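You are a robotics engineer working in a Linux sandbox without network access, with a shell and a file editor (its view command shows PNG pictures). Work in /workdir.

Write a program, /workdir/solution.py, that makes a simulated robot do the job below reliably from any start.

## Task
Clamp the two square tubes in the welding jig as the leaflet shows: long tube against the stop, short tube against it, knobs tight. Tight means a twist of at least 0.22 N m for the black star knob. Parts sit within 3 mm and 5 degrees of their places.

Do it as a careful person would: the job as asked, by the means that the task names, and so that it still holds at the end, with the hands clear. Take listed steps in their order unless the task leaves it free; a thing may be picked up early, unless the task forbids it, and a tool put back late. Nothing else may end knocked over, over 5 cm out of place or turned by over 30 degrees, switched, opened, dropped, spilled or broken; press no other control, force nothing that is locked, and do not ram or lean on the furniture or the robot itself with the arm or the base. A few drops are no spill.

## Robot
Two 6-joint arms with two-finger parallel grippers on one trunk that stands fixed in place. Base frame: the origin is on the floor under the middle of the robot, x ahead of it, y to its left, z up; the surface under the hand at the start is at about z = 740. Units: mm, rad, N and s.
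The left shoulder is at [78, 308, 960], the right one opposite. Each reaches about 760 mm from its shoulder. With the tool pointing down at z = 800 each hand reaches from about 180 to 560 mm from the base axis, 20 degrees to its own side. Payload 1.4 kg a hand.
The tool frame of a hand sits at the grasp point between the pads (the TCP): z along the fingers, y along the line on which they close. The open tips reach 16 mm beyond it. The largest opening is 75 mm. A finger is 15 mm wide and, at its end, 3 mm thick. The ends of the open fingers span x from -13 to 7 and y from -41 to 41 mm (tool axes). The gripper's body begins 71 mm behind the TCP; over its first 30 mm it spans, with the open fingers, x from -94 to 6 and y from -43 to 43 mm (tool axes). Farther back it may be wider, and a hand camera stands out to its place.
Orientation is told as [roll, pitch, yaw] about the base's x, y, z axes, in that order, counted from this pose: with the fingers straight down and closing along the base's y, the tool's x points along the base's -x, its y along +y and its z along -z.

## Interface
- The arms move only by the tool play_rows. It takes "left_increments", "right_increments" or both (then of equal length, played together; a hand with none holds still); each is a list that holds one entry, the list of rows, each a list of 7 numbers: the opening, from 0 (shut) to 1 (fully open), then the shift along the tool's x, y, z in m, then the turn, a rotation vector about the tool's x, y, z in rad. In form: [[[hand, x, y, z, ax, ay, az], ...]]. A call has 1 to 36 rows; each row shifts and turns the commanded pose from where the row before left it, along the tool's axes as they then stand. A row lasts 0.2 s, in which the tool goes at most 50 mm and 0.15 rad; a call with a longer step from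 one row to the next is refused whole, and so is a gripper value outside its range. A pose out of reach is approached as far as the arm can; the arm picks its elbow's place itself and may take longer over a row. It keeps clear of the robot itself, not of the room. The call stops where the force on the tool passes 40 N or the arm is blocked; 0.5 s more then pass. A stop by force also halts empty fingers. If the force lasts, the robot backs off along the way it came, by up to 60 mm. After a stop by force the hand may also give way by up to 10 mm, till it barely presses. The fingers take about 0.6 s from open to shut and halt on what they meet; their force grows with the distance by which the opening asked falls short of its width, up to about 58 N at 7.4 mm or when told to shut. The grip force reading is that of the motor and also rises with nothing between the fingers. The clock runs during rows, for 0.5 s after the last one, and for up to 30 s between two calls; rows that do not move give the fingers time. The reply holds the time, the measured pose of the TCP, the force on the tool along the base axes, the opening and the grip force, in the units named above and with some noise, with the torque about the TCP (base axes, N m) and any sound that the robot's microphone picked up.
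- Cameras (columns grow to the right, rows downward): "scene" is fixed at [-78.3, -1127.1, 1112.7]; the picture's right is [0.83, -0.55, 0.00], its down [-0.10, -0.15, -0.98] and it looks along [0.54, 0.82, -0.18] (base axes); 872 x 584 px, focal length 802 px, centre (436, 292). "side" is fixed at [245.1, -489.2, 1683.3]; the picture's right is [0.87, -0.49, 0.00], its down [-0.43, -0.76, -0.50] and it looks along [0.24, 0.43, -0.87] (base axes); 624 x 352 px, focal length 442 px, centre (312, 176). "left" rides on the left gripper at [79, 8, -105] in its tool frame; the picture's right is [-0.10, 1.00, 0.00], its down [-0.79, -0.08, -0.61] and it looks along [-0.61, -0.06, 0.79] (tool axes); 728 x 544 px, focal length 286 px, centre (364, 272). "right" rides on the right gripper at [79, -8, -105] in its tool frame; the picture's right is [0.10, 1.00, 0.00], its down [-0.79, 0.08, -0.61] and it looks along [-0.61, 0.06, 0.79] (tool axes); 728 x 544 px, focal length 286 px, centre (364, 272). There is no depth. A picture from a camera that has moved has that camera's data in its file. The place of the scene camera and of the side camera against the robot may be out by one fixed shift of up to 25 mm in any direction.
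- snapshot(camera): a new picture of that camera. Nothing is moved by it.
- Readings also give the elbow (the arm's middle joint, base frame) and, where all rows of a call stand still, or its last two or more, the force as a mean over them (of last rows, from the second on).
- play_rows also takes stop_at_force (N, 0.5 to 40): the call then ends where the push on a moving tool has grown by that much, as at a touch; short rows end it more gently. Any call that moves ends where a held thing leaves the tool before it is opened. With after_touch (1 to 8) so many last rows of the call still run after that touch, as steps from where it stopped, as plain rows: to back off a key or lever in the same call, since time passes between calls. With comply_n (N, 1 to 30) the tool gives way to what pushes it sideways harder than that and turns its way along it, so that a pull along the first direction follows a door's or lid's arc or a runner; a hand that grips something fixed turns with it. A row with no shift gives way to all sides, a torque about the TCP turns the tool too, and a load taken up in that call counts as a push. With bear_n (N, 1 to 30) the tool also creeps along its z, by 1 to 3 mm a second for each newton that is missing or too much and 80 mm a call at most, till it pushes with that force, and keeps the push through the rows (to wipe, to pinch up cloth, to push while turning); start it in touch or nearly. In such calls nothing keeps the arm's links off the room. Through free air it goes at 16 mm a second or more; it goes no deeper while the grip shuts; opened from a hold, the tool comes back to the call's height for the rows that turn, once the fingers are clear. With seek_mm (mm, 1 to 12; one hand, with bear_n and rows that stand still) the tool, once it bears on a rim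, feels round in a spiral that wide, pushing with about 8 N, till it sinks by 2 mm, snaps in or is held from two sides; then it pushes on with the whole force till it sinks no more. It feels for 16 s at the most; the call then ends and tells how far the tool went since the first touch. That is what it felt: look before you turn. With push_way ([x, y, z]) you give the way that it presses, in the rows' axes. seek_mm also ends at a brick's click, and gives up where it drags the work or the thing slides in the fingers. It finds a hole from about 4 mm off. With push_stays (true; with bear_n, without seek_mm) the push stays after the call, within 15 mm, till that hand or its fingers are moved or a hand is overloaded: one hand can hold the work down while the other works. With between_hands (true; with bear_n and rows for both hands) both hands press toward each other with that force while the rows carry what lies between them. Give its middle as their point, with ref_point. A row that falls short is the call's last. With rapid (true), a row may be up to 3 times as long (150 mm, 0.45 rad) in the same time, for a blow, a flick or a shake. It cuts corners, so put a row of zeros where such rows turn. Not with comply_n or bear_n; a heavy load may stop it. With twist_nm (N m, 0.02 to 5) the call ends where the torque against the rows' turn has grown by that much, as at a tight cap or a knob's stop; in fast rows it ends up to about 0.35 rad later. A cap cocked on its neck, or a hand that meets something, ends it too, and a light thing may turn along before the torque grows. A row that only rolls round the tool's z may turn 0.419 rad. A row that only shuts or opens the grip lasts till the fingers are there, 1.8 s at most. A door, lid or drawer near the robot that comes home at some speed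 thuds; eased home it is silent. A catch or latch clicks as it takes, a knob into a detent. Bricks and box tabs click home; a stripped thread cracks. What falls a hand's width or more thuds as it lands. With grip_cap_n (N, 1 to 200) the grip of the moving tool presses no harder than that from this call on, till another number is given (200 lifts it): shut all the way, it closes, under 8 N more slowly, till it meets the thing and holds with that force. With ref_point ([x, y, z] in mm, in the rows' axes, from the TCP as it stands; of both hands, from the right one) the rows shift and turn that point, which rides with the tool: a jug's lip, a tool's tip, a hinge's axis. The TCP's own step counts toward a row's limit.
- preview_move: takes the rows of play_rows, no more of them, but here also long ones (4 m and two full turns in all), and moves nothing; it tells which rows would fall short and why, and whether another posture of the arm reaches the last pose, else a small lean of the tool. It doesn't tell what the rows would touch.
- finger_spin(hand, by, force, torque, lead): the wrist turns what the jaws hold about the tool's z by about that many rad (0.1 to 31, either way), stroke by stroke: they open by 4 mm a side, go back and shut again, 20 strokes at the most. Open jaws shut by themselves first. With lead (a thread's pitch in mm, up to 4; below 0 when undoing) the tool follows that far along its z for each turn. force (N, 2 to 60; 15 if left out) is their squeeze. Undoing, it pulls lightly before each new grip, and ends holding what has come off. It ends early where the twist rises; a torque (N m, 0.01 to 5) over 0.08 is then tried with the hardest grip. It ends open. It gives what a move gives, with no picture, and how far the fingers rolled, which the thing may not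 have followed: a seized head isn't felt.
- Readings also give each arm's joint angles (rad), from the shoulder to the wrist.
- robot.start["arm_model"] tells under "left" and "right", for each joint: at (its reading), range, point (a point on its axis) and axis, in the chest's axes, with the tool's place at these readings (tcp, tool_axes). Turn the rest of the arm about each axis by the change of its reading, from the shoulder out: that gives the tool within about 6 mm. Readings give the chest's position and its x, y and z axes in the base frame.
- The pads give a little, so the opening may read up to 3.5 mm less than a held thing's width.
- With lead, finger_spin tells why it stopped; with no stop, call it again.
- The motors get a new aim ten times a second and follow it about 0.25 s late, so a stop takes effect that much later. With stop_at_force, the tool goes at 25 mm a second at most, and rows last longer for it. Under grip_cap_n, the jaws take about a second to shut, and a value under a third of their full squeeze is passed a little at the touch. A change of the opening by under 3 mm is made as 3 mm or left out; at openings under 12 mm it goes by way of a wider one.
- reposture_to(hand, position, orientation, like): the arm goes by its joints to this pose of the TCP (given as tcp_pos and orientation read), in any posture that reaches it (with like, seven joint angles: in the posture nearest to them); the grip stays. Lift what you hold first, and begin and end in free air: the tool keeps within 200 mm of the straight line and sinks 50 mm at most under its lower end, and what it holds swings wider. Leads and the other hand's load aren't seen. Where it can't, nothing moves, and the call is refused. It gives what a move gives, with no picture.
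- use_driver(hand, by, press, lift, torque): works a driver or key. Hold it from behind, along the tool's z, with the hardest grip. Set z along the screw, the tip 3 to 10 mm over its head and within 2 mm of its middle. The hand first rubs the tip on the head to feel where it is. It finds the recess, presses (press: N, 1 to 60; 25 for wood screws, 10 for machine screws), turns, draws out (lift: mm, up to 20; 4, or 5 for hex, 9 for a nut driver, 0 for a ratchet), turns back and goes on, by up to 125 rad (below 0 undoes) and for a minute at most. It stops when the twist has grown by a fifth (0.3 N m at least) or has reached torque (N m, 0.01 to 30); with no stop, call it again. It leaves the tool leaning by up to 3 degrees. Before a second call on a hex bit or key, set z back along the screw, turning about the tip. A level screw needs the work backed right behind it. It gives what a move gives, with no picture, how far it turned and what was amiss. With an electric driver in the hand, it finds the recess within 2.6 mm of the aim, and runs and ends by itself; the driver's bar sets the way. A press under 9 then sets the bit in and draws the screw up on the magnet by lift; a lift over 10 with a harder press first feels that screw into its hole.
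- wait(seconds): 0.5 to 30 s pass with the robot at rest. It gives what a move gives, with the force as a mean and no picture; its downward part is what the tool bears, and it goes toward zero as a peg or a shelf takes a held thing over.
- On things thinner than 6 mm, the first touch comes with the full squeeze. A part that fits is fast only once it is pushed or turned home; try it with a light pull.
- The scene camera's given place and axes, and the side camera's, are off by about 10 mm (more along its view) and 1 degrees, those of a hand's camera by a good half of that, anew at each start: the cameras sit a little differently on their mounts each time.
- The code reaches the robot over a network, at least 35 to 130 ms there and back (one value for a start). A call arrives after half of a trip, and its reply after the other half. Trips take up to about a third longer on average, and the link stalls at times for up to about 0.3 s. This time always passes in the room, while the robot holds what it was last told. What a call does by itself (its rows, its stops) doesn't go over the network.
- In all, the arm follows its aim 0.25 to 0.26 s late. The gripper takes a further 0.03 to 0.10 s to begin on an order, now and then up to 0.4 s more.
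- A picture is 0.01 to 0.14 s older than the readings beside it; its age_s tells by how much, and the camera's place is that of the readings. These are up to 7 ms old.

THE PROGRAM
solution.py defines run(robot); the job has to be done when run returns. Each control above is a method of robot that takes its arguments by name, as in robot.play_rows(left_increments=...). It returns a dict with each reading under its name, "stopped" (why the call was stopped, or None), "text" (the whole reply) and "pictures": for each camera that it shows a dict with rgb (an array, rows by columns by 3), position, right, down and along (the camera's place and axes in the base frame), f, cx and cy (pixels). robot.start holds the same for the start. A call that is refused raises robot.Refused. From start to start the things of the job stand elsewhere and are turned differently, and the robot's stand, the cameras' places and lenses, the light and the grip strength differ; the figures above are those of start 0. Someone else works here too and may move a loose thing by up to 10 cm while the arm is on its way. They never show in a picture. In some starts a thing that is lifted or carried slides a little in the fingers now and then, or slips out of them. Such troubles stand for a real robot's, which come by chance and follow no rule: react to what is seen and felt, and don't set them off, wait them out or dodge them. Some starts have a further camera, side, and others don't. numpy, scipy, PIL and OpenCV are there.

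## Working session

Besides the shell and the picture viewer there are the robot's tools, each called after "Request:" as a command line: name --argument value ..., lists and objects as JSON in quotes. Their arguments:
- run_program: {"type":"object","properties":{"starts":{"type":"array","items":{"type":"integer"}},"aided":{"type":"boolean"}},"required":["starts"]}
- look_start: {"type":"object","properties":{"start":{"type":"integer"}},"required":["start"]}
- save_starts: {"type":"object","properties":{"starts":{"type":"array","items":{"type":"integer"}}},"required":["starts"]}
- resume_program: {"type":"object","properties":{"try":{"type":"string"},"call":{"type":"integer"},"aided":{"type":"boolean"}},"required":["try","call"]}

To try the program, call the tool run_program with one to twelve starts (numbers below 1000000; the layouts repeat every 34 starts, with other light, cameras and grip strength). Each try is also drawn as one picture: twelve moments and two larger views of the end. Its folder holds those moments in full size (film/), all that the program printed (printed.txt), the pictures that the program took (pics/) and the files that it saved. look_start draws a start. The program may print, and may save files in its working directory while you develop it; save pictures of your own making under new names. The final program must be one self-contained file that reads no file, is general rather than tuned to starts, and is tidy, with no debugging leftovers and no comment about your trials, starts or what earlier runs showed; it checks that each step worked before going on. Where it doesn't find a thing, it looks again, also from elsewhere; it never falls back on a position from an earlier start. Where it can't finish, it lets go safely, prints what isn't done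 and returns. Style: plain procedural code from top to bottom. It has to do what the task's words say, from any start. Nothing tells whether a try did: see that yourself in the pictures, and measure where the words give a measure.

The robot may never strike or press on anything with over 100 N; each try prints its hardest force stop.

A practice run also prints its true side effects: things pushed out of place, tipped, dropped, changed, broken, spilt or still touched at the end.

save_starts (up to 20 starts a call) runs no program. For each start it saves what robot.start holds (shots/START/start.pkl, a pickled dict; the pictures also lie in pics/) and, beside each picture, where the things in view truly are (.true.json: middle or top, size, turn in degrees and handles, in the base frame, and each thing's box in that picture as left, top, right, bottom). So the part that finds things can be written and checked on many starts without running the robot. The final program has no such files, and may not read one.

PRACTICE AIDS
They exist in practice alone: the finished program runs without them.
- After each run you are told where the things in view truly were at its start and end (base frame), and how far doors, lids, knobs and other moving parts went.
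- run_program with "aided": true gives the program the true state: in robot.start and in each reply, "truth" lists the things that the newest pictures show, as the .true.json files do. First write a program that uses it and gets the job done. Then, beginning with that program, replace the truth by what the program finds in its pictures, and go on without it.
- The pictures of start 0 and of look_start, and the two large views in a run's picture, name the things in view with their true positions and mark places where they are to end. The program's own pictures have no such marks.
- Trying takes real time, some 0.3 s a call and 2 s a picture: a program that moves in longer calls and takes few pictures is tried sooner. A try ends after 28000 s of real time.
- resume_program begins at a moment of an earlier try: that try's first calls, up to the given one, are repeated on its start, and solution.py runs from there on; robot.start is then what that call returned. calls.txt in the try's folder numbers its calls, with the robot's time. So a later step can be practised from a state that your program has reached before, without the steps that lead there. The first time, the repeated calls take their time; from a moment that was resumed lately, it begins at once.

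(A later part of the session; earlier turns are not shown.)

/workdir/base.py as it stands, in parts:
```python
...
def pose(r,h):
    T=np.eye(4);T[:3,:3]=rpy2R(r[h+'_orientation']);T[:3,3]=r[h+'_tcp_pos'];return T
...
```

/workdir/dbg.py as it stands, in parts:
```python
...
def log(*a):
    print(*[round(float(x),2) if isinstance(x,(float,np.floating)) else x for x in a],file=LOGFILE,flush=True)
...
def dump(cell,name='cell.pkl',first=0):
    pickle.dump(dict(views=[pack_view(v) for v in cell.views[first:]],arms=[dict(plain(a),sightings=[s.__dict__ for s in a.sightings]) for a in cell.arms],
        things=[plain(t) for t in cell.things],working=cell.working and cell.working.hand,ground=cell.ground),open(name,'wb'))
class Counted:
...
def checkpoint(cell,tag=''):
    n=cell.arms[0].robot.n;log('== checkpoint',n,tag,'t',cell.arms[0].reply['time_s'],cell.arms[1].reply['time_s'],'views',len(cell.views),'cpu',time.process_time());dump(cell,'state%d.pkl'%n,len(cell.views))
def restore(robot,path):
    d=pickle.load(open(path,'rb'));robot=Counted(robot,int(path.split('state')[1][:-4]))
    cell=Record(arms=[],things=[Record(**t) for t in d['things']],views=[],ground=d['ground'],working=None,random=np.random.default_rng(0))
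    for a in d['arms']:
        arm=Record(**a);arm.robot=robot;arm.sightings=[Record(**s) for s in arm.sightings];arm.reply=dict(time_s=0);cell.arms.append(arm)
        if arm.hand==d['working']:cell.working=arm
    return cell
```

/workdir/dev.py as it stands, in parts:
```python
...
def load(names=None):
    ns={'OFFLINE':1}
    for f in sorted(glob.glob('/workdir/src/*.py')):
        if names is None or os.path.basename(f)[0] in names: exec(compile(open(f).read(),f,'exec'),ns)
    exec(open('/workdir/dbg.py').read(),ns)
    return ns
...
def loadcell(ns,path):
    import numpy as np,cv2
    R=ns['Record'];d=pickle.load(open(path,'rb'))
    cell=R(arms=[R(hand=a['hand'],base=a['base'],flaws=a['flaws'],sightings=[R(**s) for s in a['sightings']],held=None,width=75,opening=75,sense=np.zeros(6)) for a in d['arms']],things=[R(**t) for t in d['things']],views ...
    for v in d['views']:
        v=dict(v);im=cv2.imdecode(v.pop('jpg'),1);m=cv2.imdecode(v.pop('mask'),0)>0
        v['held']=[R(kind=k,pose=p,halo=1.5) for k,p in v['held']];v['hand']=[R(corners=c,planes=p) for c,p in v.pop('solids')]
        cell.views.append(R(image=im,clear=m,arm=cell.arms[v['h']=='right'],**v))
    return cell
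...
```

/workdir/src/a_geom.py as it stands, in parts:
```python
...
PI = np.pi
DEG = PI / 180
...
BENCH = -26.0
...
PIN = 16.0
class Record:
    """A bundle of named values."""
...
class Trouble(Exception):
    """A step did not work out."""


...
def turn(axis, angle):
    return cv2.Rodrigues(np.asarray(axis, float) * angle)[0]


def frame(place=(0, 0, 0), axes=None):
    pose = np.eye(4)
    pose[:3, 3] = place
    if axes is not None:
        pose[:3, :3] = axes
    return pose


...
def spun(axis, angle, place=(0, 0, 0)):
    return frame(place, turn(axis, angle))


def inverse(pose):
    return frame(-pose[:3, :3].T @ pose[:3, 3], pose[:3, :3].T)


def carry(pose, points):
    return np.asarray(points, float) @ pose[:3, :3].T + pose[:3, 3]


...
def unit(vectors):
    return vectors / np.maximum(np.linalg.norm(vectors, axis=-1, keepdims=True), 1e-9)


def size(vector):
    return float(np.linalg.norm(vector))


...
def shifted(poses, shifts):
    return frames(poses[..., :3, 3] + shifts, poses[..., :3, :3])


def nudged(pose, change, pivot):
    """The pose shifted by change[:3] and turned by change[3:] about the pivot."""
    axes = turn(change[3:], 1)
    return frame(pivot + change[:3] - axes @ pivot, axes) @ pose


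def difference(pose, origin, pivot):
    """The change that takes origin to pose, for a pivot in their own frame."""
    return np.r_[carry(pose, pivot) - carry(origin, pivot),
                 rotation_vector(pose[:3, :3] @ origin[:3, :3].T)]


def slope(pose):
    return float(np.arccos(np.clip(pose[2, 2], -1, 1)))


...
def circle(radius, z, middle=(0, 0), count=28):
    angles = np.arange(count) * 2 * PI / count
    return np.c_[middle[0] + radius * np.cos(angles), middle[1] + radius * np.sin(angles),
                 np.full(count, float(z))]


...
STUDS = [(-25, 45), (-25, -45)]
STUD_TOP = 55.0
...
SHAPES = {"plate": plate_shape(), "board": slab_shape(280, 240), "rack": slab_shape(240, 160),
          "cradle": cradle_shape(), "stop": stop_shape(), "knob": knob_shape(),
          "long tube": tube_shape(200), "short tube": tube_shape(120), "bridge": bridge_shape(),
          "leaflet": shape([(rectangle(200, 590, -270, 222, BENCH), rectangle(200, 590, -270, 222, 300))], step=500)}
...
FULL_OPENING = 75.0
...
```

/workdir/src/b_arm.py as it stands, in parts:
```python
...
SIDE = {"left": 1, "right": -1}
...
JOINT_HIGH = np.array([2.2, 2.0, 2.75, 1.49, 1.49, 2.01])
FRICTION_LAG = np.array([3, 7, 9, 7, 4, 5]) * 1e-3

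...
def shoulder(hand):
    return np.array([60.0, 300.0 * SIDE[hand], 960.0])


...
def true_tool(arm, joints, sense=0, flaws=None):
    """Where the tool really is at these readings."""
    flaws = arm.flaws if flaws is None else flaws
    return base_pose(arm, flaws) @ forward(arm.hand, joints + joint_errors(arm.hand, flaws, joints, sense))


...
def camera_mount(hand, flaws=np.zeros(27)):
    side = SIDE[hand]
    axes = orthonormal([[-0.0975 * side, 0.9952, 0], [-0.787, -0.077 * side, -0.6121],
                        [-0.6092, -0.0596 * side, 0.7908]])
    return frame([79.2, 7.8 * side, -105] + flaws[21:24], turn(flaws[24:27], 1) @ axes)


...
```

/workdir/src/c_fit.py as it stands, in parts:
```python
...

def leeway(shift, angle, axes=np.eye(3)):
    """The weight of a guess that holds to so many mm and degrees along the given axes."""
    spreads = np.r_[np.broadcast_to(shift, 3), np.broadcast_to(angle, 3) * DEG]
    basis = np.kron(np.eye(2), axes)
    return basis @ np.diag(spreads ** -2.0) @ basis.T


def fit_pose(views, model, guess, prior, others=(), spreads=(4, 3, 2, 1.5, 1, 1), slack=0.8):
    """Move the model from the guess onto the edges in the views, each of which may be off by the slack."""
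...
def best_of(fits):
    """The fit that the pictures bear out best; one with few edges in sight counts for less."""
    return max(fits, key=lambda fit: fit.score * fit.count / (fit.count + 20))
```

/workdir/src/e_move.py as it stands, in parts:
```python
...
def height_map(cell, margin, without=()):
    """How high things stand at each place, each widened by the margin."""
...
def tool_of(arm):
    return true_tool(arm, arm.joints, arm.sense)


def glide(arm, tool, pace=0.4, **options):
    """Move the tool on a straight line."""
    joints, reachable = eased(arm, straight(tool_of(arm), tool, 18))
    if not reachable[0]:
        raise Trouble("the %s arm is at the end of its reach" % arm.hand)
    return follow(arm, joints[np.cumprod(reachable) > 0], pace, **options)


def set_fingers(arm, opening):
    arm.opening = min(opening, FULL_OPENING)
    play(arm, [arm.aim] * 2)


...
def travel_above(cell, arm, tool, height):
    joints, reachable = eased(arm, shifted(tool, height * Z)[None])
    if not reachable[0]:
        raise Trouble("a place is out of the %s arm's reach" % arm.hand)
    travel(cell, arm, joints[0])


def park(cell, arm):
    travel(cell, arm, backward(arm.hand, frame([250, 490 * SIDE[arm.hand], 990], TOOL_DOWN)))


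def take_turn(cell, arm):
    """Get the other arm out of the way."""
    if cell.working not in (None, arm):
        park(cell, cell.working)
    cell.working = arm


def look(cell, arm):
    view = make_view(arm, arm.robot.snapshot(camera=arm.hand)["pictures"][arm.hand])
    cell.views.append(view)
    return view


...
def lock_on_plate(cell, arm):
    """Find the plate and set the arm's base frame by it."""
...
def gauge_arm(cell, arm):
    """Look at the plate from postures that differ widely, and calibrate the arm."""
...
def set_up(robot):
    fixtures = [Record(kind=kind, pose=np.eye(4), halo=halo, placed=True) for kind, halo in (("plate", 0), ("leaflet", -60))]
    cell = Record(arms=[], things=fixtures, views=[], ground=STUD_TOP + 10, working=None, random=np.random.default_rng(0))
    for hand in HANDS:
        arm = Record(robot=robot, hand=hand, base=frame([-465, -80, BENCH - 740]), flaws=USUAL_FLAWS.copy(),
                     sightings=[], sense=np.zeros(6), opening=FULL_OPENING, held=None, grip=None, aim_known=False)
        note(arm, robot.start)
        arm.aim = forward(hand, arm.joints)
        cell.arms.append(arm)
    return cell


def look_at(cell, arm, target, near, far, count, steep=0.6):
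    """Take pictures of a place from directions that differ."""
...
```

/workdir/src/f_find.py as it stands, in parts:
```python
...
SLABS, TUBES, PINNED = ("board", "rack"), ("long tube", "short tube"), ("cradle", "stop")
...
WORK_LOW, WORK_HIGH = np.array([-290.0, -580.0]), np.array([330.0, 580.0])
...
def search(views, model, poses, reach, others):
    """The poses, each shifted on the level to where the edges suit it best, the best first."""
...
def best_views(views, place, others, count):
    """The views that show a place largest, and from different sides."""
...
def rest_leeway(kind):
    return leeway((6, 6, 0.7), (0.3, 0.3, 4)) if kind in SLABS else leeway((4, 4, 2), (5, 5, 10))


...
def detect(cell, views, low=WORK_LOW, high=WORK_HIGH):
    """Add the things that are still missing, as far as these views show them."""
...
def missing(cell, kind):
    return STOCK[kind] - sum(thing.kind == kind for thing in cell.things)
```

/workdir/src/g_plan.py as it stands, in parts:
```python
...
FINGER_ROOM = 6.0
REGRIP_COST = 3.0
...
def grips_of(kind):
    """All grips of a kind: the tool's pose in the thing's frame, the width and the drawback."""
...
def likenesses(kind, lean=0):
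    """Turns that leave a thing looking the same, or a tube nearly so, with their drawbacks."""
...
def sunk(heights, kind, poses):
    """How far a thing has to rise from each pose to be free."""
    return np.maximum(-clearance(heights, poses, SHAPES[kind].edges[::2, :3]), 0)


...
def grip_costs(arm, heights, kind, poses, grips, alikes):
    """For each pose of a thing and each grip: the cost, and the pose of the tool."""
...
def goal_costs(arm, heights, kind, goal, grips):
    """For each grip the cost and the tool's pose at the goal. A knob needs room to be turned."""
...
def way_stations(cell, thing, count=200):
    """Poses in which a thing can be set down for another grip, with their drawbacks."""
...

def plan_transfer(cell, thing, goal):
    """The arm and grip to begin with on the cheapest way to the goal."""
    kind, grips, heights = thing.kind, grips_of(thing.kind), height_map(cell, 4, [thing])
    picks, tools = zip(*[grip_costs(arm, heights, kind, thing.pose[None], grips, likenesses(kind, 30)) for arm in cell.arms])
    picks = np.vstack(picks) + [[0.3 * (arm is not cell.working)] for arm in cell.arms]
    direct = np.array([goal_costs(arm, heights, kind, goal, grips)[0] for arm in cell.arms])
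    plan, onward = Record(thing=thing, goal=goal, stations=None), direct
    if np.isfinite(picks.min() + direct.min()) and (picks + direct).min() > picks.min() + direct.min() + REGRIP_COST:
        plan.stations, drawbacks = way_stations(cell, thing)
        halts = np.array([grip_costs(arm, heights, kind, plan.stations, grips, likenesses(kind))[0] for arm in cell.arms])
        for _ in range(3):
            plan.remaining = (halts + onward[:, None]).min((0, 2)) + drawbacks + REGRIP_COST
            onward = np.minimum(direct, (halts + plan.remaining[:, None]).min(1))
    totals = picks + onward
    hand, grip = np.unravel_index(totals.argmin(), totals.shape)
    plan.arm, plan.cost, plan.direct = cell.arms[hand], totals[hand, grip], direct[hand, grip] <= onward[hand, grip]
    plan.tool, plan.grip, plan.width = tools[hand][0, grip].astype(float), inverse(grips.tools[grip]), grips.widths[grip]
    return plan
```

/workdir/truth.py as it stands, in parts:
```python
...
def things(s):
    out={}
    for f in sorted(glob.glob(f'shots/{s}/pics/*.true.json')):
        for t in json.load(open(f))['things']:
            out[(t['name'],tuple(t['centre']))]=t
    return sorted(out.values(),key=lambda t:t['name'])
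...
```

```bash
cd /workdir && cat x3.py x4.py truth.py t15.py t17.py; ls runs; ls runs/010_start22 runs/014*; cat runs/010_start22/log.txt | tail -80
```

```text
def run(robot):
    cell=set_up(Counted(robot))
    try:
        get_ready(cell);checkpoint(cell,'ready')
        for kind,goal in STEPS[:5]:
            plan=min((plan_transfer(cell,t,goal) for t in cell.things if t.kind==kind and not t.placed),key=lambda p:p.cost)
            log(kind,plan.arm.hand,plan.cost,plan.direct,plan.width,'tilt',np.arcsin(plan.tool[2,0])/DEG,plan.thing.pose[:3,3])
            take_turn(cell,plan.arm)
            if pick_up(cell,plan):put_down(cell,plan)
            checkpoint(cell,kind)
    finally:dump(cell)
def run(robot):
    cell=restore(robot,'/workdir/runs/010_start22/state118.pkl');arm=cell.arms[0];note(arm,robot.start)
    D=[];place=(480,250,850);P=frame(place,TOOL_DOWN)
    note(arm,robot.reposture_to(hand='left',position=list(place),orientation=[0,0,0]));arm.aim=P;q=backward('left',P)
    for j in (2,1,0):
        for sg in [0]*8+[1]*30+[-1]*30:
            q=q+sg*.0015*np.eye(6)[j];play(arm,[forward('left',q)])
            D.append((q,arm.joints,joints_read('left',arm.reply),arm.reply['left_tcp_pos'],arm.aim[:3,3],arm.force))
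    pickle.dump(D,open('steps.pkl','wb'))
import json,glob
def things(s):
    out={}
    for f in sorted(glob.glob(f'shots/{s}/pics/*.true.json')):
        for t in json.load(open(f))['things']:
            out[(t['name'],tuple(t['centre']))]=t
    return sorted(out.values(),key=lambda t:t['name'])
if __name__=='__main__':
  for s in range(34):
    print('---',s, 'side' if glob.glob(f'shots/{s}/pics/*side.png') else '')
    for t in things(s):
        ex={k:v for k,v in t.items() if k not in('name','centre','size','yaw','tilt','foot_top_z','box')}
        print('  ',t['name'].split()[-1],*[int(c) for c in t['centre']],'y',int(t['yaw']),'t',t['tilt'],*[int(c) for c in t['foot_top_z']],ex or '',end=' |')
    print()
from dev import *
ns=load();globals().update(ns)
def goals_():
    return [('cradle',[spun(Z,PI/2,(50,50,0))]),('cradle',[spun(Z,PI/2,(50,-50,0))]),('cradle',[frame((0,0,0))]),('cradle',[frame((-50,0,0))]),('stop',[frame((50,100,0))]),
     ('long tube',[spun(Z,PI/2,(50,-16,20.5))]),('short tube',[frame((-25,0,20.5))]),('bridge',[frame((-25,0,0))])]+[('knob',[spun(Z,a*DEG,(-25,y,41)) for a in(0,15,30,45)]) for y in(45,-45)]
for path in sys.argv[1:]:
    c=loadcell(ns,f'{path}/cell.pkl');c.working=None
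    if os.path.exists(f'{path}/flaws.pkl'):
        for arm,f in zip(c.arms,pickle.load(open(f'{path}/flaws.pkl','rb'))):arm.flaws=f
    c.things=[Record(**t) for t in pickle.load(open(f'{path}/things.pkl','rb'))];print(path)
    for kind,goals in goals_():
        t0=time.time();goals=np.array(goals)
        plans=[plan_transfer(c,t,goals) for t in c.things if t.kind==kind and not t.placed]
        p=min(plans,key=lambda p:p.cost)
        print('  %-10s'%kind,'%.1fs'%(time.time()-t0),np.array([q.cost for q in plans]),p.arm.hand,'direct' if p.direct else 'VIA','w',p.width,'tilt %.0f lean %.0f'%(np.arcsin(p.tool[2,0])/DEG,np.arcsin(p.tool[2,1])/DEG),'slope %.0f'%(slope(p.thing.pose)/DEG))
        p.thing.pose=goals[0];p.thing.placed=True
from dev import *
from sheet import sheet
ns=load();globals().update(ns)
c=loadcell(ns,'runs/010_start22/cell.pkl');ims=[]
for v in c.views:
    if v.held:
        h=v.held[0];v.held=[];print(inverse(v.tool)@h.pose)
        ims.append(overlay(ns,v,[(SHAPES[h.kind],h.pose)],70,carry(h.pose,[0,0,10]),6,.5))
        m=Record(edges=np.vstack([loft_edges(a,b,2) for s in(-1,1) for a,b in zip(*[[x[::-s] for x in finger_sections(22.1,s)][k:] for k in(0,1)])]),solids=[])
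        im=ims[-1];o=project(v,carry(h.pose,[0,0,10]))[0].round()-70
        for u in project(v,carry(v.tool,m.edges[:,:3]))[0]:cv2.circle(im,tuple(((u-o+.5)*6).astype(int).tolist()),1,(0,0,255),-1)
sheet(ims,'v/a.png',2,840)
002_start1
004_start8
005_start18
005_start3
005_start8
006_start3
007_start3
008_start3
009_start19
009_start38
009_start39
009_start40
009_start50
009_start58
009_start62
009_start66
010_start22
011_start22
012_start22
013_start22
014_start22
runs/010_start22:
calls.txt
cell.pkl
film
film.png
log.txt
pics
printed.txt
solution.py
state106.pkl
state109.pkl
state112.pkl
state115.pkl
state118.pkl
state135.pkl

runs/014_start22:
calls.txt
film
film.png
log.txt
pics
printed.txt
solution.py
steps.pkl
flaws 0.41 [-19.66  16.33  -1.17] [-0.3  -0.6  -4.34 -0.07  0.07  0.43  3.33  3.35  0.04  0.04  0.23  0.84 -0.07 -0.02 -0.   -0.01 -0.05 -0.04] [-8.13 -0.65  7.91] [-0.12  0.55 -0.1 ]
plate left 0.84 462 [-3.37  3.25  1.56]
gauge left 0.89 413 [-5.06  3.69 -1.3 ]
gauge left 0.87 434 [ 3.22 -1.31  2.97]
gauge left 0.88 403 [0.02 3.24 0.08]
gauge left 0.87 413 [-0.01  1.27  0.2 ]
gauge left 0.86 515 [0.57 0.01 0.03]
gauge left 0.89 418 [-1.04  0.47  0.01]
gauge left 0.89 428 [ 1.19 -1.76  0.01]
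gauge left 0.88 451 [-0.11 -0.95  0.08]
gauge left 0.88 390 [-0.27 -0.02  0.04]
gauge left 0.87 430 [-0.18  0.02  0.15]
gauge left 0.85 506 [ 0.17  1.27 -1.19]
gauge left 0.86 487 [-0.32  0.4  -0.01]
flaws 0.71 [  7.95 -11.54  -3.68] [-0.1  -1.08  1.35  0.35  0.03  2.1   0.16 -1.22  0.05  0.04  0.42  0.91 -0.08 -0.03  0.01 -0.02 -0.04 -0.06] [-2.5   1.94  2.12] [-0.22 -0.41 -0.02]
   cand board [ -30. -295.] score 0.78 574 tint 1.0 [ -31.67 -295.7   -17.32] 0.08
   cand rack [-20. 260.] score 0.95 533 tint 1.0 [-19.51 259.27 -17.4 ] 0.15
   cand bridge [ -50. -295.] score 0.88 1467 tint 1.37 [ -51.76 -295.54   11.45] 0.29
   cand cradle [-20.  217.5] score 0.79 724 tint 1.04 [-19.7  219.29  -5.36] 0.11
   cand cradle [-20.  297.5] score 0.81 791 tint 0.96 [-19.75 299.76  -5.13] 0.31
   cand cradle [-85.  407.5] score 0.74 976 tint 1.03 [-82.76 405.33  -6.66] 0.29
   cand cradle [135. 340.] score 0.76 963 tint 0.93 [141.18 339.51  -6.7 ] 0.91
   cand stop [ 60.  257.5] score 0.91 305 tint 1.06 [ 60.67 258.66  -0.12] 0.42
   cand long tube [  85.  -297.5] score 0.88 1132 tint 1.32 [  78.93 -294.85    1.62] 1.51
   cand short tube [  17.5 -300. ] score 0.82 873 tint 1.31 [  13.36 -295.64    2.62] 2.03
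   cand knob [-142.5 -412.5] score 0.78 646 tint 1.36 [-142.53 -411.7     6.74] 0.49
   cand knob [327.5 245. ] score 0.31 652 tint 0.17 [317.02 230.08 -10.13] 73.47
   cand knob [ -97.5 -115. ] score 0.34 521 tint 0.0 [ -85.07 -118.02  -10.77] 89.84
   cand knob [-255.  -477.5] score 0.31 670 tint 0.12 [-249.99 -460.41  -13.28] 5.52
   cand knob [-220. -225.] score 0.72 653 tint 0.85 [-216.34 -224.33  -12.02] 0.37
== checkpoint 106 ready t 154.8 75.5 views 51 cpu 36.69
cradle left 0.39 True 38 tilt -0.11 [-82.74 405.31 -10.66]
  refit cradle 0.12 187 [ 0.15 -0.93  0.02  0.21 -0.11  0.54]
== checkpoint 109 cradle t 184.6 75.5 views 52 cpu 37.4
cradle left 0.44 True 38 tilt -0.11 [-82.74 405.31 -10.66]
  refit cradle 0.12 191 [-0.3   0.05 -0.08 -0.04 -0.05  0.08]
== checkpoint 112 cradle t 187.2 75.5 views 53 cpu 37.78
cradle left 0.37 True 38 tilt -0.11 [-82.74 405.31 -10.66]
  refit cradle 0.11 187 [-0.2   0.18 -0.02  0.05 -0.11 -0.56]
== checkpoint 115 cradle t 189.8 75.5 views 54 cpu 38.21
cradle left 1.11 True 38 tilt -16.11 [-82.74 405.31 -10.66]
  refit cradle 0.14 217 [ 1.63  2.43  0.18  0.1  -0.06  4.57]
== checkpoint 118 cradle t 192.7 75.5 views 55 cpu 38.65
stop left 0.25 True 23 tilt -8.04 [ 60.7  258.61  -9.12]
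  refit stop 0.84 56 [ 0.06  1.97 -0.29  0.18  0.4  -0.01]
  at grip [-3.81 -1.35 -1.18 -0.09  0.25 -0.12] [-0.6  0.4  0.2]
  closed [-4.1  -1.07 -1.66 -0.35  0.38 -0.09] 22.1 [-0.9 -0.2  0.4] 49.9
  in hand 0.85 60 [-4.97 -0.11  0.46  0.11  0.37 -0.04] width 22.1
  goal cost 0.11
  in hand 0.85 61 [-0.68 -0.02  0.93  0.01  0.31 -0.  ] width 22.1
  plate 0.9 269 [ 0.97  0.05  0.15 -0.02  0.    0.06]
  over 16.0 [-1.47  0.88 17.97 -0.22  0.32  0.16] [ 0.  -0.9 -1.1]
  in [-1.9   0.03 13.18 -0.22  0.32  0.16] [ 0.3 -1.2  2.8]
  seek [-2.22  1.13 11.86  0.16 -0.63 -0.81] [-0.7 -0.5  6.7] time_s: 225.5
left_tcp_pos: [482.2, 280.5, 809.9]
left_orientation: [-0.002, -0.202, 0.01]
left_wrist_force: [-0.7, -0.5, 6.7]
left_mean force: [-1.37, -0.07, 7.38]
left_ft_torque: [-0.04, 0.08, -0.02]
left_gripper_width: 22.1
left_finger_force: 50.3
left_joint angles: [0.044, 0.698, 0.0, 1.555, 0.686, 1.58, 0.054]
left_elbow: [248.9, 292.1, 1162.1]
right_tcp_pos: [247.8, -489.4, 989.5]
right_orientation: [0.007, 0.003, 0.003]
right_wrist_force: [0.1, -0.8, 0.0]
right_mean force: [0.13, -0.1, -0.07]
right_ft_torque: [0.02, -0.04, 0.03]
right_gripper_width: 75.1
right_finger_force: 0.1
right_joint angles: [-0.686, 0.108, 0.0, 1.674, 1.367, 1.569, -0.689]
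right_elbow: [97.8, -331.1, 1222.1]
left joints allow a turn about the tool's z of: [2.094, -1.92]
the left tool went since the first touch: [-0.2, -0.3, 0.0]
chest position: [-0.0, -0.0, 960.0]
chest axes: [[1.0, 0.0, 0.0001], [0.0, 1.0, 0.0001], [-0.0001, -0.0001, 1.0]]
  home [ 8.06 -0.42  8.09  0.14 -1.17  0.43] [0.4 0.8 8.9]
  opened [  2.71   0.31 -14.14  -0.11   0.18   0.8 ] [-2.1  0.2  5.7]
  refit stop 0.44 55 [ 0.39 -0.19 -0.17 -0.15  0.07 -0.12]
== checkpoint 135 stop t 230.0 75.5 views 59 cpu 40.48
```

View /workdir/start0/pics/000_side.png

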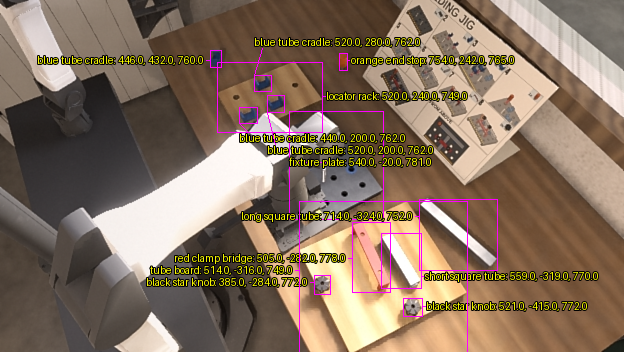

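```bash
cd /workdir && ls runs/010_start22/pics | tail -8; cat runs/010_start22/calls.txt | tail -22 | cut -c1-200; python3 -c "
import cv2,glob
fs=sorted(glob.glob('runs/010_start22/pics/*.png'))[-4:]
ims=[cv2.imread(f) for f in fs]
import numpy as np
cv2.imwrite('v/a.png',np.vstack([np.hstack(ims[:2]),np.hstack(ims[2:])]))
"
```

```text
146_left.json
146_left.png
152_left.json
152_left.png
154_left.json
154_left.png
162_left.json
162_left.png
114 189.8 s play_rows
115 189.9 s snapshot
116 191.3 s play_rows
117 192.7 s play_rows
118 192.7 s snapshot
119 195.3 s play_rows
120 197.3 s play_rows
121 197.4 s snapshot
122 198.6 s play_rows
123 200.4 s play_rows
124 201.5 s play_rows
125 203.3 s play_rows
126 203.4 s snapshot
127 205.6 s play_rows
128 205.7 s snapshot
129 207.1 s play_rows
130 208.5 s play_rows
131 225.5 s play_rows
132 227.1 s play_rows
133 228.2 s play_rows
134 230.0 s play_rows
135 230.1 s snapshot
```

View /workdir/v/a.png

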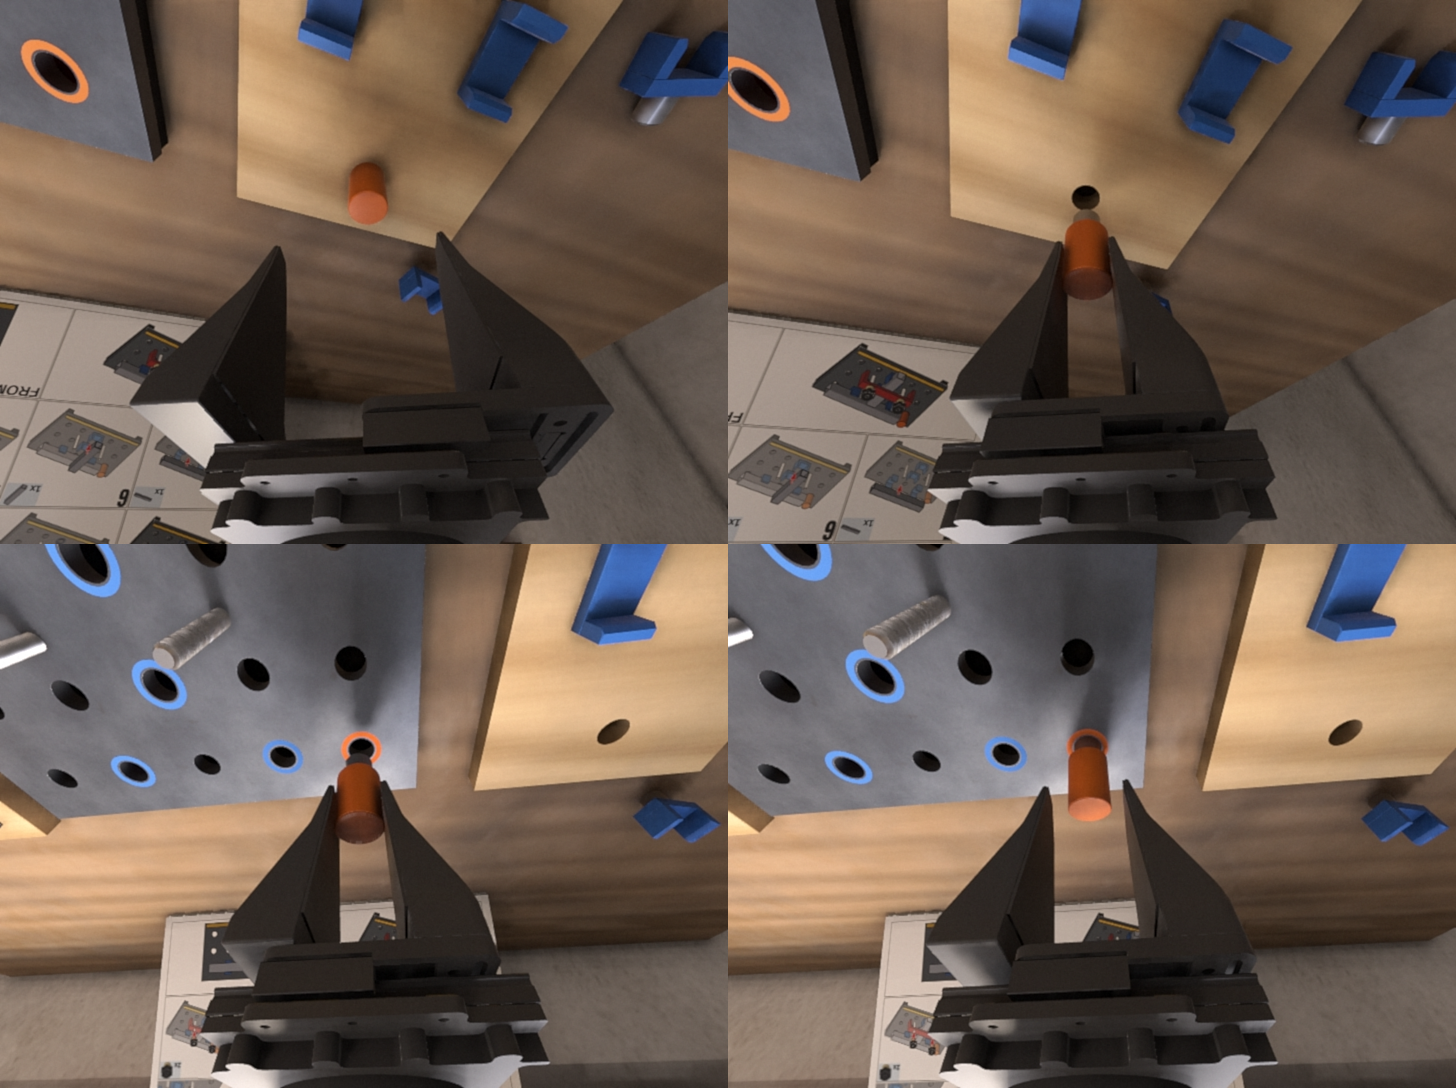

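```bash
cd /workdir && python3 - <<'E'
import re
def sub(f,a,b,n=1):
    s=open(f).read();assert a in s,(f,a);open(f,'w').write(s.replace(a,b,n))
sub('src/b_arm.py','FRICTION_LAG = np.array([3, 7, 9, 7, 4, 5]) * 1e-3','FRICTION_LAG = np.array([2, 6, 1, 3, 4, 3]) * 1e-3')
sub('src/c_fit.py','''def leeway(shift, angle, axes=np.eye(3)):
    """The weight of a guess that holds to so many mm and degrees along the given axes."""
    spreads = np.r_[np.broadcast_to(shift, 3), np.broadcast_to(angle, 3) * DEG]
    basis = np.kron(np.eye(2), axes)
    return basis @ np.diag(spreads ** -2.0) @ basis.T
''','''def leeway(shift, angle, axes=np.eye(3), lever=np.zeros(3)):
    """The weight of a guess that holds to so many mm and degrees along the axes, at a lever's end."""
    spreads = np.r_[np.broadcast_to(shift, 3), np.broadcast_to(angle, 3) * DEG]
    basis = np.kron(np.eye(2), axes)
    basis[3:, :3] = np.cross(lever, axes.T).T
    return basis @ np.diag(spreads ** -2.0) @ basis.T
''')
sub('src/a_geom.py','''    """A step did not work out."""
''','''    """The job can't go on."""


class Setback(Trouble):
    """A step did not work out, and may be tried again."""
''')
E
cat > src/h_act.py <<'E'
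# ---------------------------------------------------------------- keeping track of the things

SURVEY = [(-150, 200), (-150, 400), (10, 410), (170, 400), (170, 220), (10, 240)]


def others_than(cell, thing):
    return [other for other in cell.things if other is not thing and all(other is not arm.held for arm in cell.arms)]


def middle_of(thing):
    return carry(thing.pose, SHAPES[thing.kind].middle)


def refit(cell, thing, views, prior):
    """Bring a thing's pose up to date. Tells whether the views show it about where it was."""
    model, others = SHAPES[thing.kind], others_than(cell, thing)
    fit = best_of(fit_pose(views, model, guess, prior, others, slack=0.5 * (len(views) > 1))
                  for guess in [thing.pose, *search(views, model, [thing.pose], 12, others)])
    log("  refit", thing.kind, fit.score, fit.count, difference(fit.pose, thing.pose, model.middle) * [1, 1, 1, 57, 57, 57])  #DBG
    there = fit.score > 0.55 and fit.count > 20
    if there:
        thing.pose = fit.pose
    return there


def look_over(cell, arm, places, count, near=260):
    take_turn(cell, arm)
    return [view for x, y in places for view in look_at(cell, arm, np.array([x, y, BENCH]), near, near + 60, count)]


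def look_for(cell, kind, place):
    """Search for a missing thing: around a place, farther around it, and then all over the bench."""
    arms = sorted(cell.arms, key=lambda arm: size(carry(arm.base, shoulder(arm.hand))[:2] - place[:2]))
    rounds = [([(arms[0], [place[:2]], 4, 200)], 150), ([(arms[0], circle(100, 0, place, 5)[:, :2], 2, 220)], 260),
              ([(arm, np.array(SURVEY + [(0, 60), (-160, 40), (150, 60)]) * [1, SIDE[arm.hand]], 3, 240) for arm in arms], 1000)]
    views, cell.ground = [], STUD_TOP
    for tours, reach in rounds:
        if missing(cell, kind):
            views += [view for tour in tours for view in look_over(cell, *tour)]
            for thing in [thing for thing in cell.things if not thing.placed and size((middle_of(thing) - place)[:2]) < reach]:
                chosen = best_views(views, middle_of(thing), [], 5)
                if len(chosen) > 2 and not refit(cell, thing, chosen, rest_leeway(thing.kind)):
                    cell.things.remove(thing)
            detect(cell, views, np.maximum(place[:2] - reach, WORK_LOW), np.minimum(place[:2] + reach, WORK_HIGH))
    cell.ground = BENCH
    if missing(cell, kind):
        raise Trouble("a %s is not to be found" % kind)


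def lose(cell, thing, why):
    """Strike a thing off the list, so that it is looked for again."""
    cell.things.remove(thing)
    cell.last_seen[thing.kind] = middle_of(thing)
    raise Setback("the %s %s" % (thing.kind, why))


def plate_in(cell, view):
    """Where this view shows the plate; this takes up what the calibration leaves."""
    plate = cell.things[0]
    fit = fit_pose([view], SHAPES["plate"], plate.pose, leeway(1, 0.2), others_than(cell, plate), slack=0)
    log("  plate", fit.score, fit.count, difference(fit.pose, plate.pose, np.zeros(3)) * [1, 1, 1, 57, 57, 57])  #DBG
    return fit.pose if fit.score > 0.5 else plate.pose


# ---------------------------------------------------------------- holding

def miss(arm, tool):
    return difference(tool_of(arm), tool, np.zeros(3))


def settle(arm, tool, within):
    for _ in range(4):
        glide(arm, tool)
        if size(miss(arm, tool)[:3]) < within:
            break


def backed_off(tool, distance):
    """The tool's pose farther up, in the plane of the fingers."""
    return shifted(tool, distance * unit(Z - tool[2, 1] * tool[:3, 1]))


def check_held(cell, arm):
    """Make sure that the held thing is still between the fingers."""
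    thing = arm.held
    thing.pose = tool_of(arm) @ arm.grip
    if arm.width < arm.held_width - 8:
        arm.held = None
        lose(cell, thing, "slipped out of the fingers")


def measure_grip(cell, arm, view, level=None):
    """Measure how the held thing sits between the fingers. With a level, it rests at that height."""
    check_held(cell, arm)
    model, tool, guess = SHAPES[arm.held.kind], view.tool, view.tool @ arm.grip
    pads = carry(tool, 8 * Z)
    lever = pads - carry(guess, model.middle)
    if level is None:
        prior = leeway((1, 0.4, 1.3), (1, 6, 1.5), tool[:3, :3], lever)
    else:
        guess = shifted(guess, (level - guess[2, 3]) * Z)
        prior = leeway((3, 0.5, 3), (1, 6, 1.5), tool[:3, :3], lever) + leeway((99, 99, 0.4), 99)
    fit = fit_pose([view], model, guess, prior, spreads=(4, 3, 2, 1.5, 1, 1), slack=0)
    if fit.score < 0.7:
        slips = [nudged(guess, np.r_[-slide * Z, swing * DEG * tool[:3, 1]], pads)
                 for slide in ((0, 4, 8, 12) if level is None else (0,)) for swing in (0, 10, -10, 22, -22, 36, -36)]
        slipped = best_of(fit_pose([view], model, slip, prior, spreads=(4, 3, 2, 1.5, 1, 1), slack=0) for slip in slips)
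        fit = slipped if slipped.score > fit.score + 0.07 else fit
    log("  in hand", level, fit.score, fit.count, difference(inverse(tool) @ fit.pose, arm.grip, carry(inverse(arm.grip), 8 * Z)) * [1, 1, 1, 57, 57, 57], "width", arm.width)  #DBG
    if fit.score > 0.45:
        arm.grip = inverse(tool) @ fit.pose
    view.held = [Record(kind=arm.held.kind, pose=tool @ arm.grip, halo=1.5)]


def pick_up(cell, plan):
    arm, thing = plan.arm, plan.thing
    take_turn(cell, arm)
    offset, arm.opening = inverse(thing.pose) @ plan.tool, FULL_OPENING
    travel_above(cell, arm, backed_off(plan.tool, 40), 10)
    if not refit(cell, thing, [look(cell, arm)], leeway((3, 3, 0.7), (2, 2, 4))):
        lose(cell, thing, "is no longer where it was")
    tool = thing.pose @ offset
    arm.opening = plan.width + 2 * FINGER_ROOM
    glide(arm, backed_off(tool, 30))
    settle(arm, tool, 2)
    log("  at grip", miss(arm, tool) * [1, 1, 1, 57, 57, 57], arm.force)  #DBG
    if size(miss(arm, tool)[:3]) < 5:
        set_fingers(arm, 0)
    log("  closed", miss(arm, tool) * [1, 1, 1, 57, 57, 57], arm.width, arm.force, arm.reply[arm.hand + "_finger_force"])  #DBG
    if abs(arm.width + 1 - plan.width) > 4:
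        set_fingers(arm, plan.width + 2 * FINGER_ROOM)
        glide(arm, backed_off(tool, 45))
        lose(cell, thing, "was not gripped as meant")
    astray = difference(inverse(tool_of(arm)) @ tool, np.eye(4), np.zeros(3))
    arm.held, arm.held_width = thing, plan.width
    arm.grip = nudged(plan.grip, astray * [1, 0, 1, 0, 1, 0], np.zeros(3))
    rise = sunk(height_map(cell, 4, [thing]), thing.kind, thing.pose[None])[0]
    glide(arm, shifted(tool_of(arm), (rise + 20) * Z), 0.2)
    check_held(cell, arm)


def let_go(arm):
    """Ease off, open the fingers and draw them back."""
    tool = tool_of(arm)
    glide(arm, tool, free=False)
    set_fingers(arm, arm.held_width + 2 * FINGER_ROOM)
    arm.held.pose, arm.held = tool @ arm.grip, None
    glide(arm, backed_off(tool, 45), 0.3)


def advance(arm, tool, way, start, end):
    """Move the tool by stages along a way through a pose till it is held up. Tells how far it got."""
    for stage in np.linspace(start, end, int(np.ceil((end - start) / 5)) + 1):
        glide(arm, shifted(tool, stage * way), 0.07, free=False)
        got = miss(arm, tool)[:3] @ way
        log("    stage", stage, miss(arm, tool) * [1, 1, 1, 57, 57, 57], arm.force)  #DBG
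        if stage - got > 3.5:
            break
    return got


def seat(cell, arm, target, depth):
    """Lower the held thing into its place by light taps, with a new look and aim after each."""
    drift, level = np.zeros(3), None
    for tap in range(30):
        view = look(cell, arm)
        measure_grip(cell, arm, view)
        plate = plate_in(cell, view)
        if level is not None:
            measure_grip(cell, arm, view, carry(plate, target[:3, 3])[2] + level)
            log("  touch off", difference(view.tool @ arm.grip, plate @ target, np.zeros(3)) * [1, 1, 1, 57, 57, 57])  #DBG
        spiral = turn(Z, 2.4 * tap) @ X * 0.5 * max(tap - 3, 0) ** 0.5
        tool = shifted(plate @ target @ inverse(arm.grip), spiral - drift)
        glide(arm, shifted(tool, (depth + 5) * Z), 0.2, free=level is None)
        left = -advance(arm, tool, -Z, min(5 - depth, 4), 5)
        check_held(cell, arm)
        if left < 2.5 or left < depth - 5:
            log("  seated after", tap + 1, left)  #DBG
            return plate
        drift += 0.4 * (miss(arm, tool)[:3] - drift) * [1, 1, 0]
        level = depth if abs(left - depth) < 4 else None
        if level is None:
            glide(arm, shifted(tool, (left + 10) * Z), 0.2)
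    raise Trouble("the %s doesn't go into its place" % arm.held.kind)
E
cat > src/i_job.py <<'E'
# ---------------------------------------------------------------- the job

TUBE_LEVEL = 20.5
TUBE_GAP = 7.0
STEPS = [("cradle", spun(Z, PI / 2, (50, 50, 0))), ("cradle", spun(Z, PI / 2, (50, -50, 0))),
         ("cradle", frame((0, 0, 0))), ("cradle", frame((-50, 0, 0))), ("stop", frame((50, 100, 0))),
         ("long tube", spun(Z, PI / 2, (50, -11.5, TUBE_LEVEL))), ("short tube", frame((-22.5, 0, TUBE_LEVEL))),
         ("bridge", frame((-25, 0, 0)))] + [("knob", frame((*stud, 41))) for stud in STUDS]
# How far above its place a thing first meets the jig.
ENTRY = {"cradle": PIN, "stop": PIN, "long tube": 16, "short tube": 16, "bridge": STUD_TOP - 33, "knob": STUD_TOP - 41}


def get_ready(cell):
    """Calibrate both arms and find the parts."""
    for arm in cell.arms:
        park(cell, arm)
    for arm in cell.arms[::-1]:
        take_turn(cell, arm)
        arm.base = cell.arms[-1].base
        lock_on_plate(cell, arm)
        gauge_arm(cell, arm)
        look_over(cell, arm, np.array(SURVEY) * [1, SIDE[arm.hand]], 2)
    for view in cell.views:
        view.tool = true_tool(view.arm, view.joints, view.sense)
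        view.camera = view.tool @ camera_mount(view.arm.hand, view.arm.flaws)
    detect(cell, cell.views)
    cell.ground = BENCH


def carry_to(cell, arm, tool, height):
    try:
        travel_above(cell, arm, tool, height)
    finally:
        check_held(cell, arm)


def set_down(cell, arm, tool):
    """Put the held thing down on the level or into a hole, to be taken with another grip."""
    target = tool @ arm.grip
    depth = PIN * (arm.held.kind in PINNED and slope(target) < 0.2)
    carry_to(cell, arm, tool, depth + 25)
    if depth:
        seat(cell, arm, target, depth)
    else:
        measure_grip(cell, arm, look(cell, arm))
        advance(arm, target @ inverse(arm.grip), -Z, -3, 12)
    let_go(arm)


def fit_in(cell, arm, tool, goal):
    """Put the held thing into its place in the jig."""
    thing, target = arm.held, tool @ arm.grip
    carry_to(cell, arm, tool, max(ENTRY[thing.kind] + 12, 38 * (thing.kind in TUBES)))
    seat(cell, arm, target, ENTRY[thing.kind])
    if thing.kind in TUBES:
        advance(arm, tool_of(arm), goal[:3, 0], TUBE_GAP + 4, TUBE_GAP + 25)
    let_go(arm)


def in_place(cell, arm, thing, goal):
    """Whether a picture shows the thing at the goal."""
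    view, model = look(cell, arm), SHAPES[thing.kind]
    goal = plate_in(cell, view) @ goal
    alike = min((goal @ likeness for likeness, _ in likenesses(thing.kind)), key=lambda pose: size(pose - thing.pose))
    prior = leeway((5, 0.7, 1.5) if thing.kind in TUBES else (0.5, 0.5, 4), (3, 3, 6), goal[:3, :3])
    fit = best_of(fit_pose([view], model, shifted(alike, rise * Z), prior, others_than(cell, thing), slack=0) for rise in (0, 6, 12))
    error = difference(fit.pose, alike, np.zeros(3))
    log("  in place", fit.score, fit.count, error * [1, 1, 1, 57, 57, 57])  #DBG
    return fit.score > 0.5 and size(error[:3]) < 2.5 and size(error[3:]) < 4 * DEG


def transfer(cell, kind, goal):
    """Take a thing one stage toward its place. Tells whether it has arrived."""
    entry = shifted(goal, -TUBE_GAP * goal[:3, 0] * (kind in TUBES))
    if not any(thing.kind == kind and not thing.placed for thing in cell.things):
        look_for(cell, kind, cell.last_seen.get(kind, np.zeros(3)))
    plan = min((plan_transfer(cell, thing, entry) for thing in cell.things if thing.kind == kind and not thing.placed),
               key=lambda plan: plan.cost)
    log(kind, plan.arm.hand, plan.cost, "direct" if plan.direct else "VIA", plan.width, "tilt", np.arcsin(plan.tool[2, :2]) / DEG, plan.thing.pose[:3, 3], slope(plan.thing.pose) / DEG)  #DBG
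    if not np.isfinite(plan.cost):
        raise Trouble("no grip takes the %s to its place" % kind)
    arm, thing = plan.arm, plan.thing
    pick_up(cell, plan)
    tool = plan.target @ inverse(arm.grip)
    if not plan.direct:
        set_down(cell, arm, tool)
        return False
    fit_in(cell, arm, tool, goal)
    if not in_place(cell, arm, thing, goal):
        lose(cell, thing, "does not sit right")
    thing.pose, thing.placed = goal, True
    return True


def install(cell, kind, goal):
    for _ in range(10):
        try:
            if transfer(cell, kind, goal):
                return
        except Setback as setback:
            print("Trying again:", setback)
            log("SETBACK", setback)  #DBG
            if missing(cell, kind):
                look_for(cell, kind, cell.last_seen[kind])
        checkpoint(cell, "stage")  #DBG
    raise Trouble("the %s keeps going astray" % kind)
E
python3 - <<'E'
def sub(f,a,b,n=1):
    s=open(f).read();assert a in s,(f,a);open(f,'w').write(s.replace(a,b,n))
s=open('/workdir/src/g_plan.py').read()
i=s.index('def plan_transfer')
s=s[:i]+'''def plan_transfer(cell, thing, goal):
    """The first stage of the cheapest way to the goal: the arm, its grip and where it puts the thing."""
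    kind, grips, heights = thing.kind, grips_of(thing.kind), height_map(cell, 4, [thing])
    picks, tools = zip(*[grip_costs(arm, heights, kind, thing.pose[None], grips, likenesses(kind, 30)) for arm in cell.arms])
    picks = np.vstack(picks) + [[0.3 * (arm is not cell.working)] for arm in cell.arms]
    direct, arrivals = map(np.array, zip(*[goal_costs(arm, heights, kind, goal, grips) for arm in cell.arms]))
    onward = direct
    if np.isfinite(picks.min() + direct.min()) and (picks + direct).min() > picks.min() + direct.min() + REGRIP_COST:
        stations, drawbacks = way_stations(cell, thing)
        halts, stays = map(np.array, zip(*[grip_costs(arm, heights, kind, stations, grips, likenesses(kind)) for arm in cell.arms]))
        for _ in range(3):
            remaining = (halts + onward[:, None]).min((0, 2)) + drawbacks + REGRIP_COST
            onward = np.minimum(direct, (halts + remaining[:, None]).min(1))
    totals = picks + onward
    hand, grip = np.unravel_index(totals.argmin(), totals.shape)
    plan = Record(thing=thing, arm=cell.arms[hand], cost=totals[hand, grip], direct=direct[hand, grip] <= onward[hand, grip],
                  tool=tools[hand][0, grip].astype(float), grip=inverse(grips.tools[grip]), width=grips.widths[grip])
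    arrival = arrivals[hand, grip] if plan.direct else stays[hand, (halts[hand, :, grip] + remaining).argmin(), grip]
    plan.target = arrival @ plan.grip
    return plan


'''
open('/workdir/src/g_plan.py','w').write(s)
sub('/workdir/src/e_move.py','working=None, random=np.random.default_rng(0))','working=None, last_seen={},\n                  random=np.random.default_rng(0))')
sub('/workdir/dbg.py',"working=None,random","working=None,last_seen={},random")
sub('/workdir/dev.py',"ground=-26.,random","ground=-26.,working=None,last_seen={},random")
E
cat > x3.py <<'E'
def run(robot):
    cell=set_up(Counted(robot))
    try:
        get_ready(cell);checkpoint(cell,'ready')
        for kind,goal in STEPS[:8]:
            install(cell,kind,goal);checkpoint(cell,kind)
    except Trouble as t:print('TROUBLE',t)
    finally:dump(cell)
E
python3 build.py x3.py
```

```text
1652 lines
```

Request:
run_program --starts '[22]'

```text
start 22: the program ran to its end; ended at 605 s after 383 calls; force stops 0; side effects: none; picture: runs/015_start22/film.png
truly, at the start (base frame, mm): fixture plate middle [440.0, 180.0, 781.0], turned -90.0 degrees; blue tube cradle middle [356.0, 586.0, 760.0], turned 26.0 degrees; blue tube cradle middle [580.0, 521.0, 760.0], turned -15.0 degrees; blue tube cradle middle [420.0, 480.0, 762.0], turned -90.0 degrees; blue tube cradle middle [420.0, 400.0, 762.0], turned -90.0 degrees; orange end stop middle [500.0, 440.0, 767.0], turned -90.0 degrees; long square tube middle [520.0, -115.0, 770.0], turned -90.0 degrees; short square tube middle [455.0, -115.0, 770.0], turned -90.0 degrees; red clamp bridge middle [390.0, -115.0, 778.0], turned -90.0 degrees; black star knob middle [226.0, -44.0, 754.0], turned 150.0 degrees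; black star knob middle [300.0, -232.0, 772.0], turned -2.0 degrees; locator rack middle [420.0, 440.0, 749.0], turned -90.0 degrees; tube board middle [410.0, -115.0, 749.0], turned -90.0 degrees
truly, at the end (base frame, mm): fixture plate middle [440.0, 180.0, 781.0], turned -90.0 degrees; blue tube cradle middle [490.0, 230.0, 770.0], turned -90.0 degrees; blue tube cradle middle [390.0, 180.0, 770.0], turned 0.0 degrees; blue tube cradle middle [490.0, 130.0, 770.0], turned 90.0 degrees; blue tube cradle middle [440.0, 180.0, 770.0], turned -180.0 degrees; orange end stop middle [490.0, 281.0, 775.0], turned -102.0 degrees; long square tube middle [490.0, 169.0, 786.0], turned -90.0 degrees; short square tube middle [418.0, 179.0, 786.0], turned 0.0 degrees; red clamp bridge middle [390.0, -115.0, 778.0], turned -90.0 degrees; black star knob middle [226.0, -44.0, 754.0], turned 150.0 degrees; black star knob middle [300.0, -232.0, 772.0], turned -2.0 degrees; tube board middle [410.0, -115.0, 749.0], turned -90.0 degrees; locator rack middle [420.0, 440.0, 749.0], turned -90.0 degrees; leaflet middle [826.0, 203.0, 873.0], turned -89.0 degrees
Trying again: the short tube does not sit right
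TROUBLE a short tube is not to be found
```

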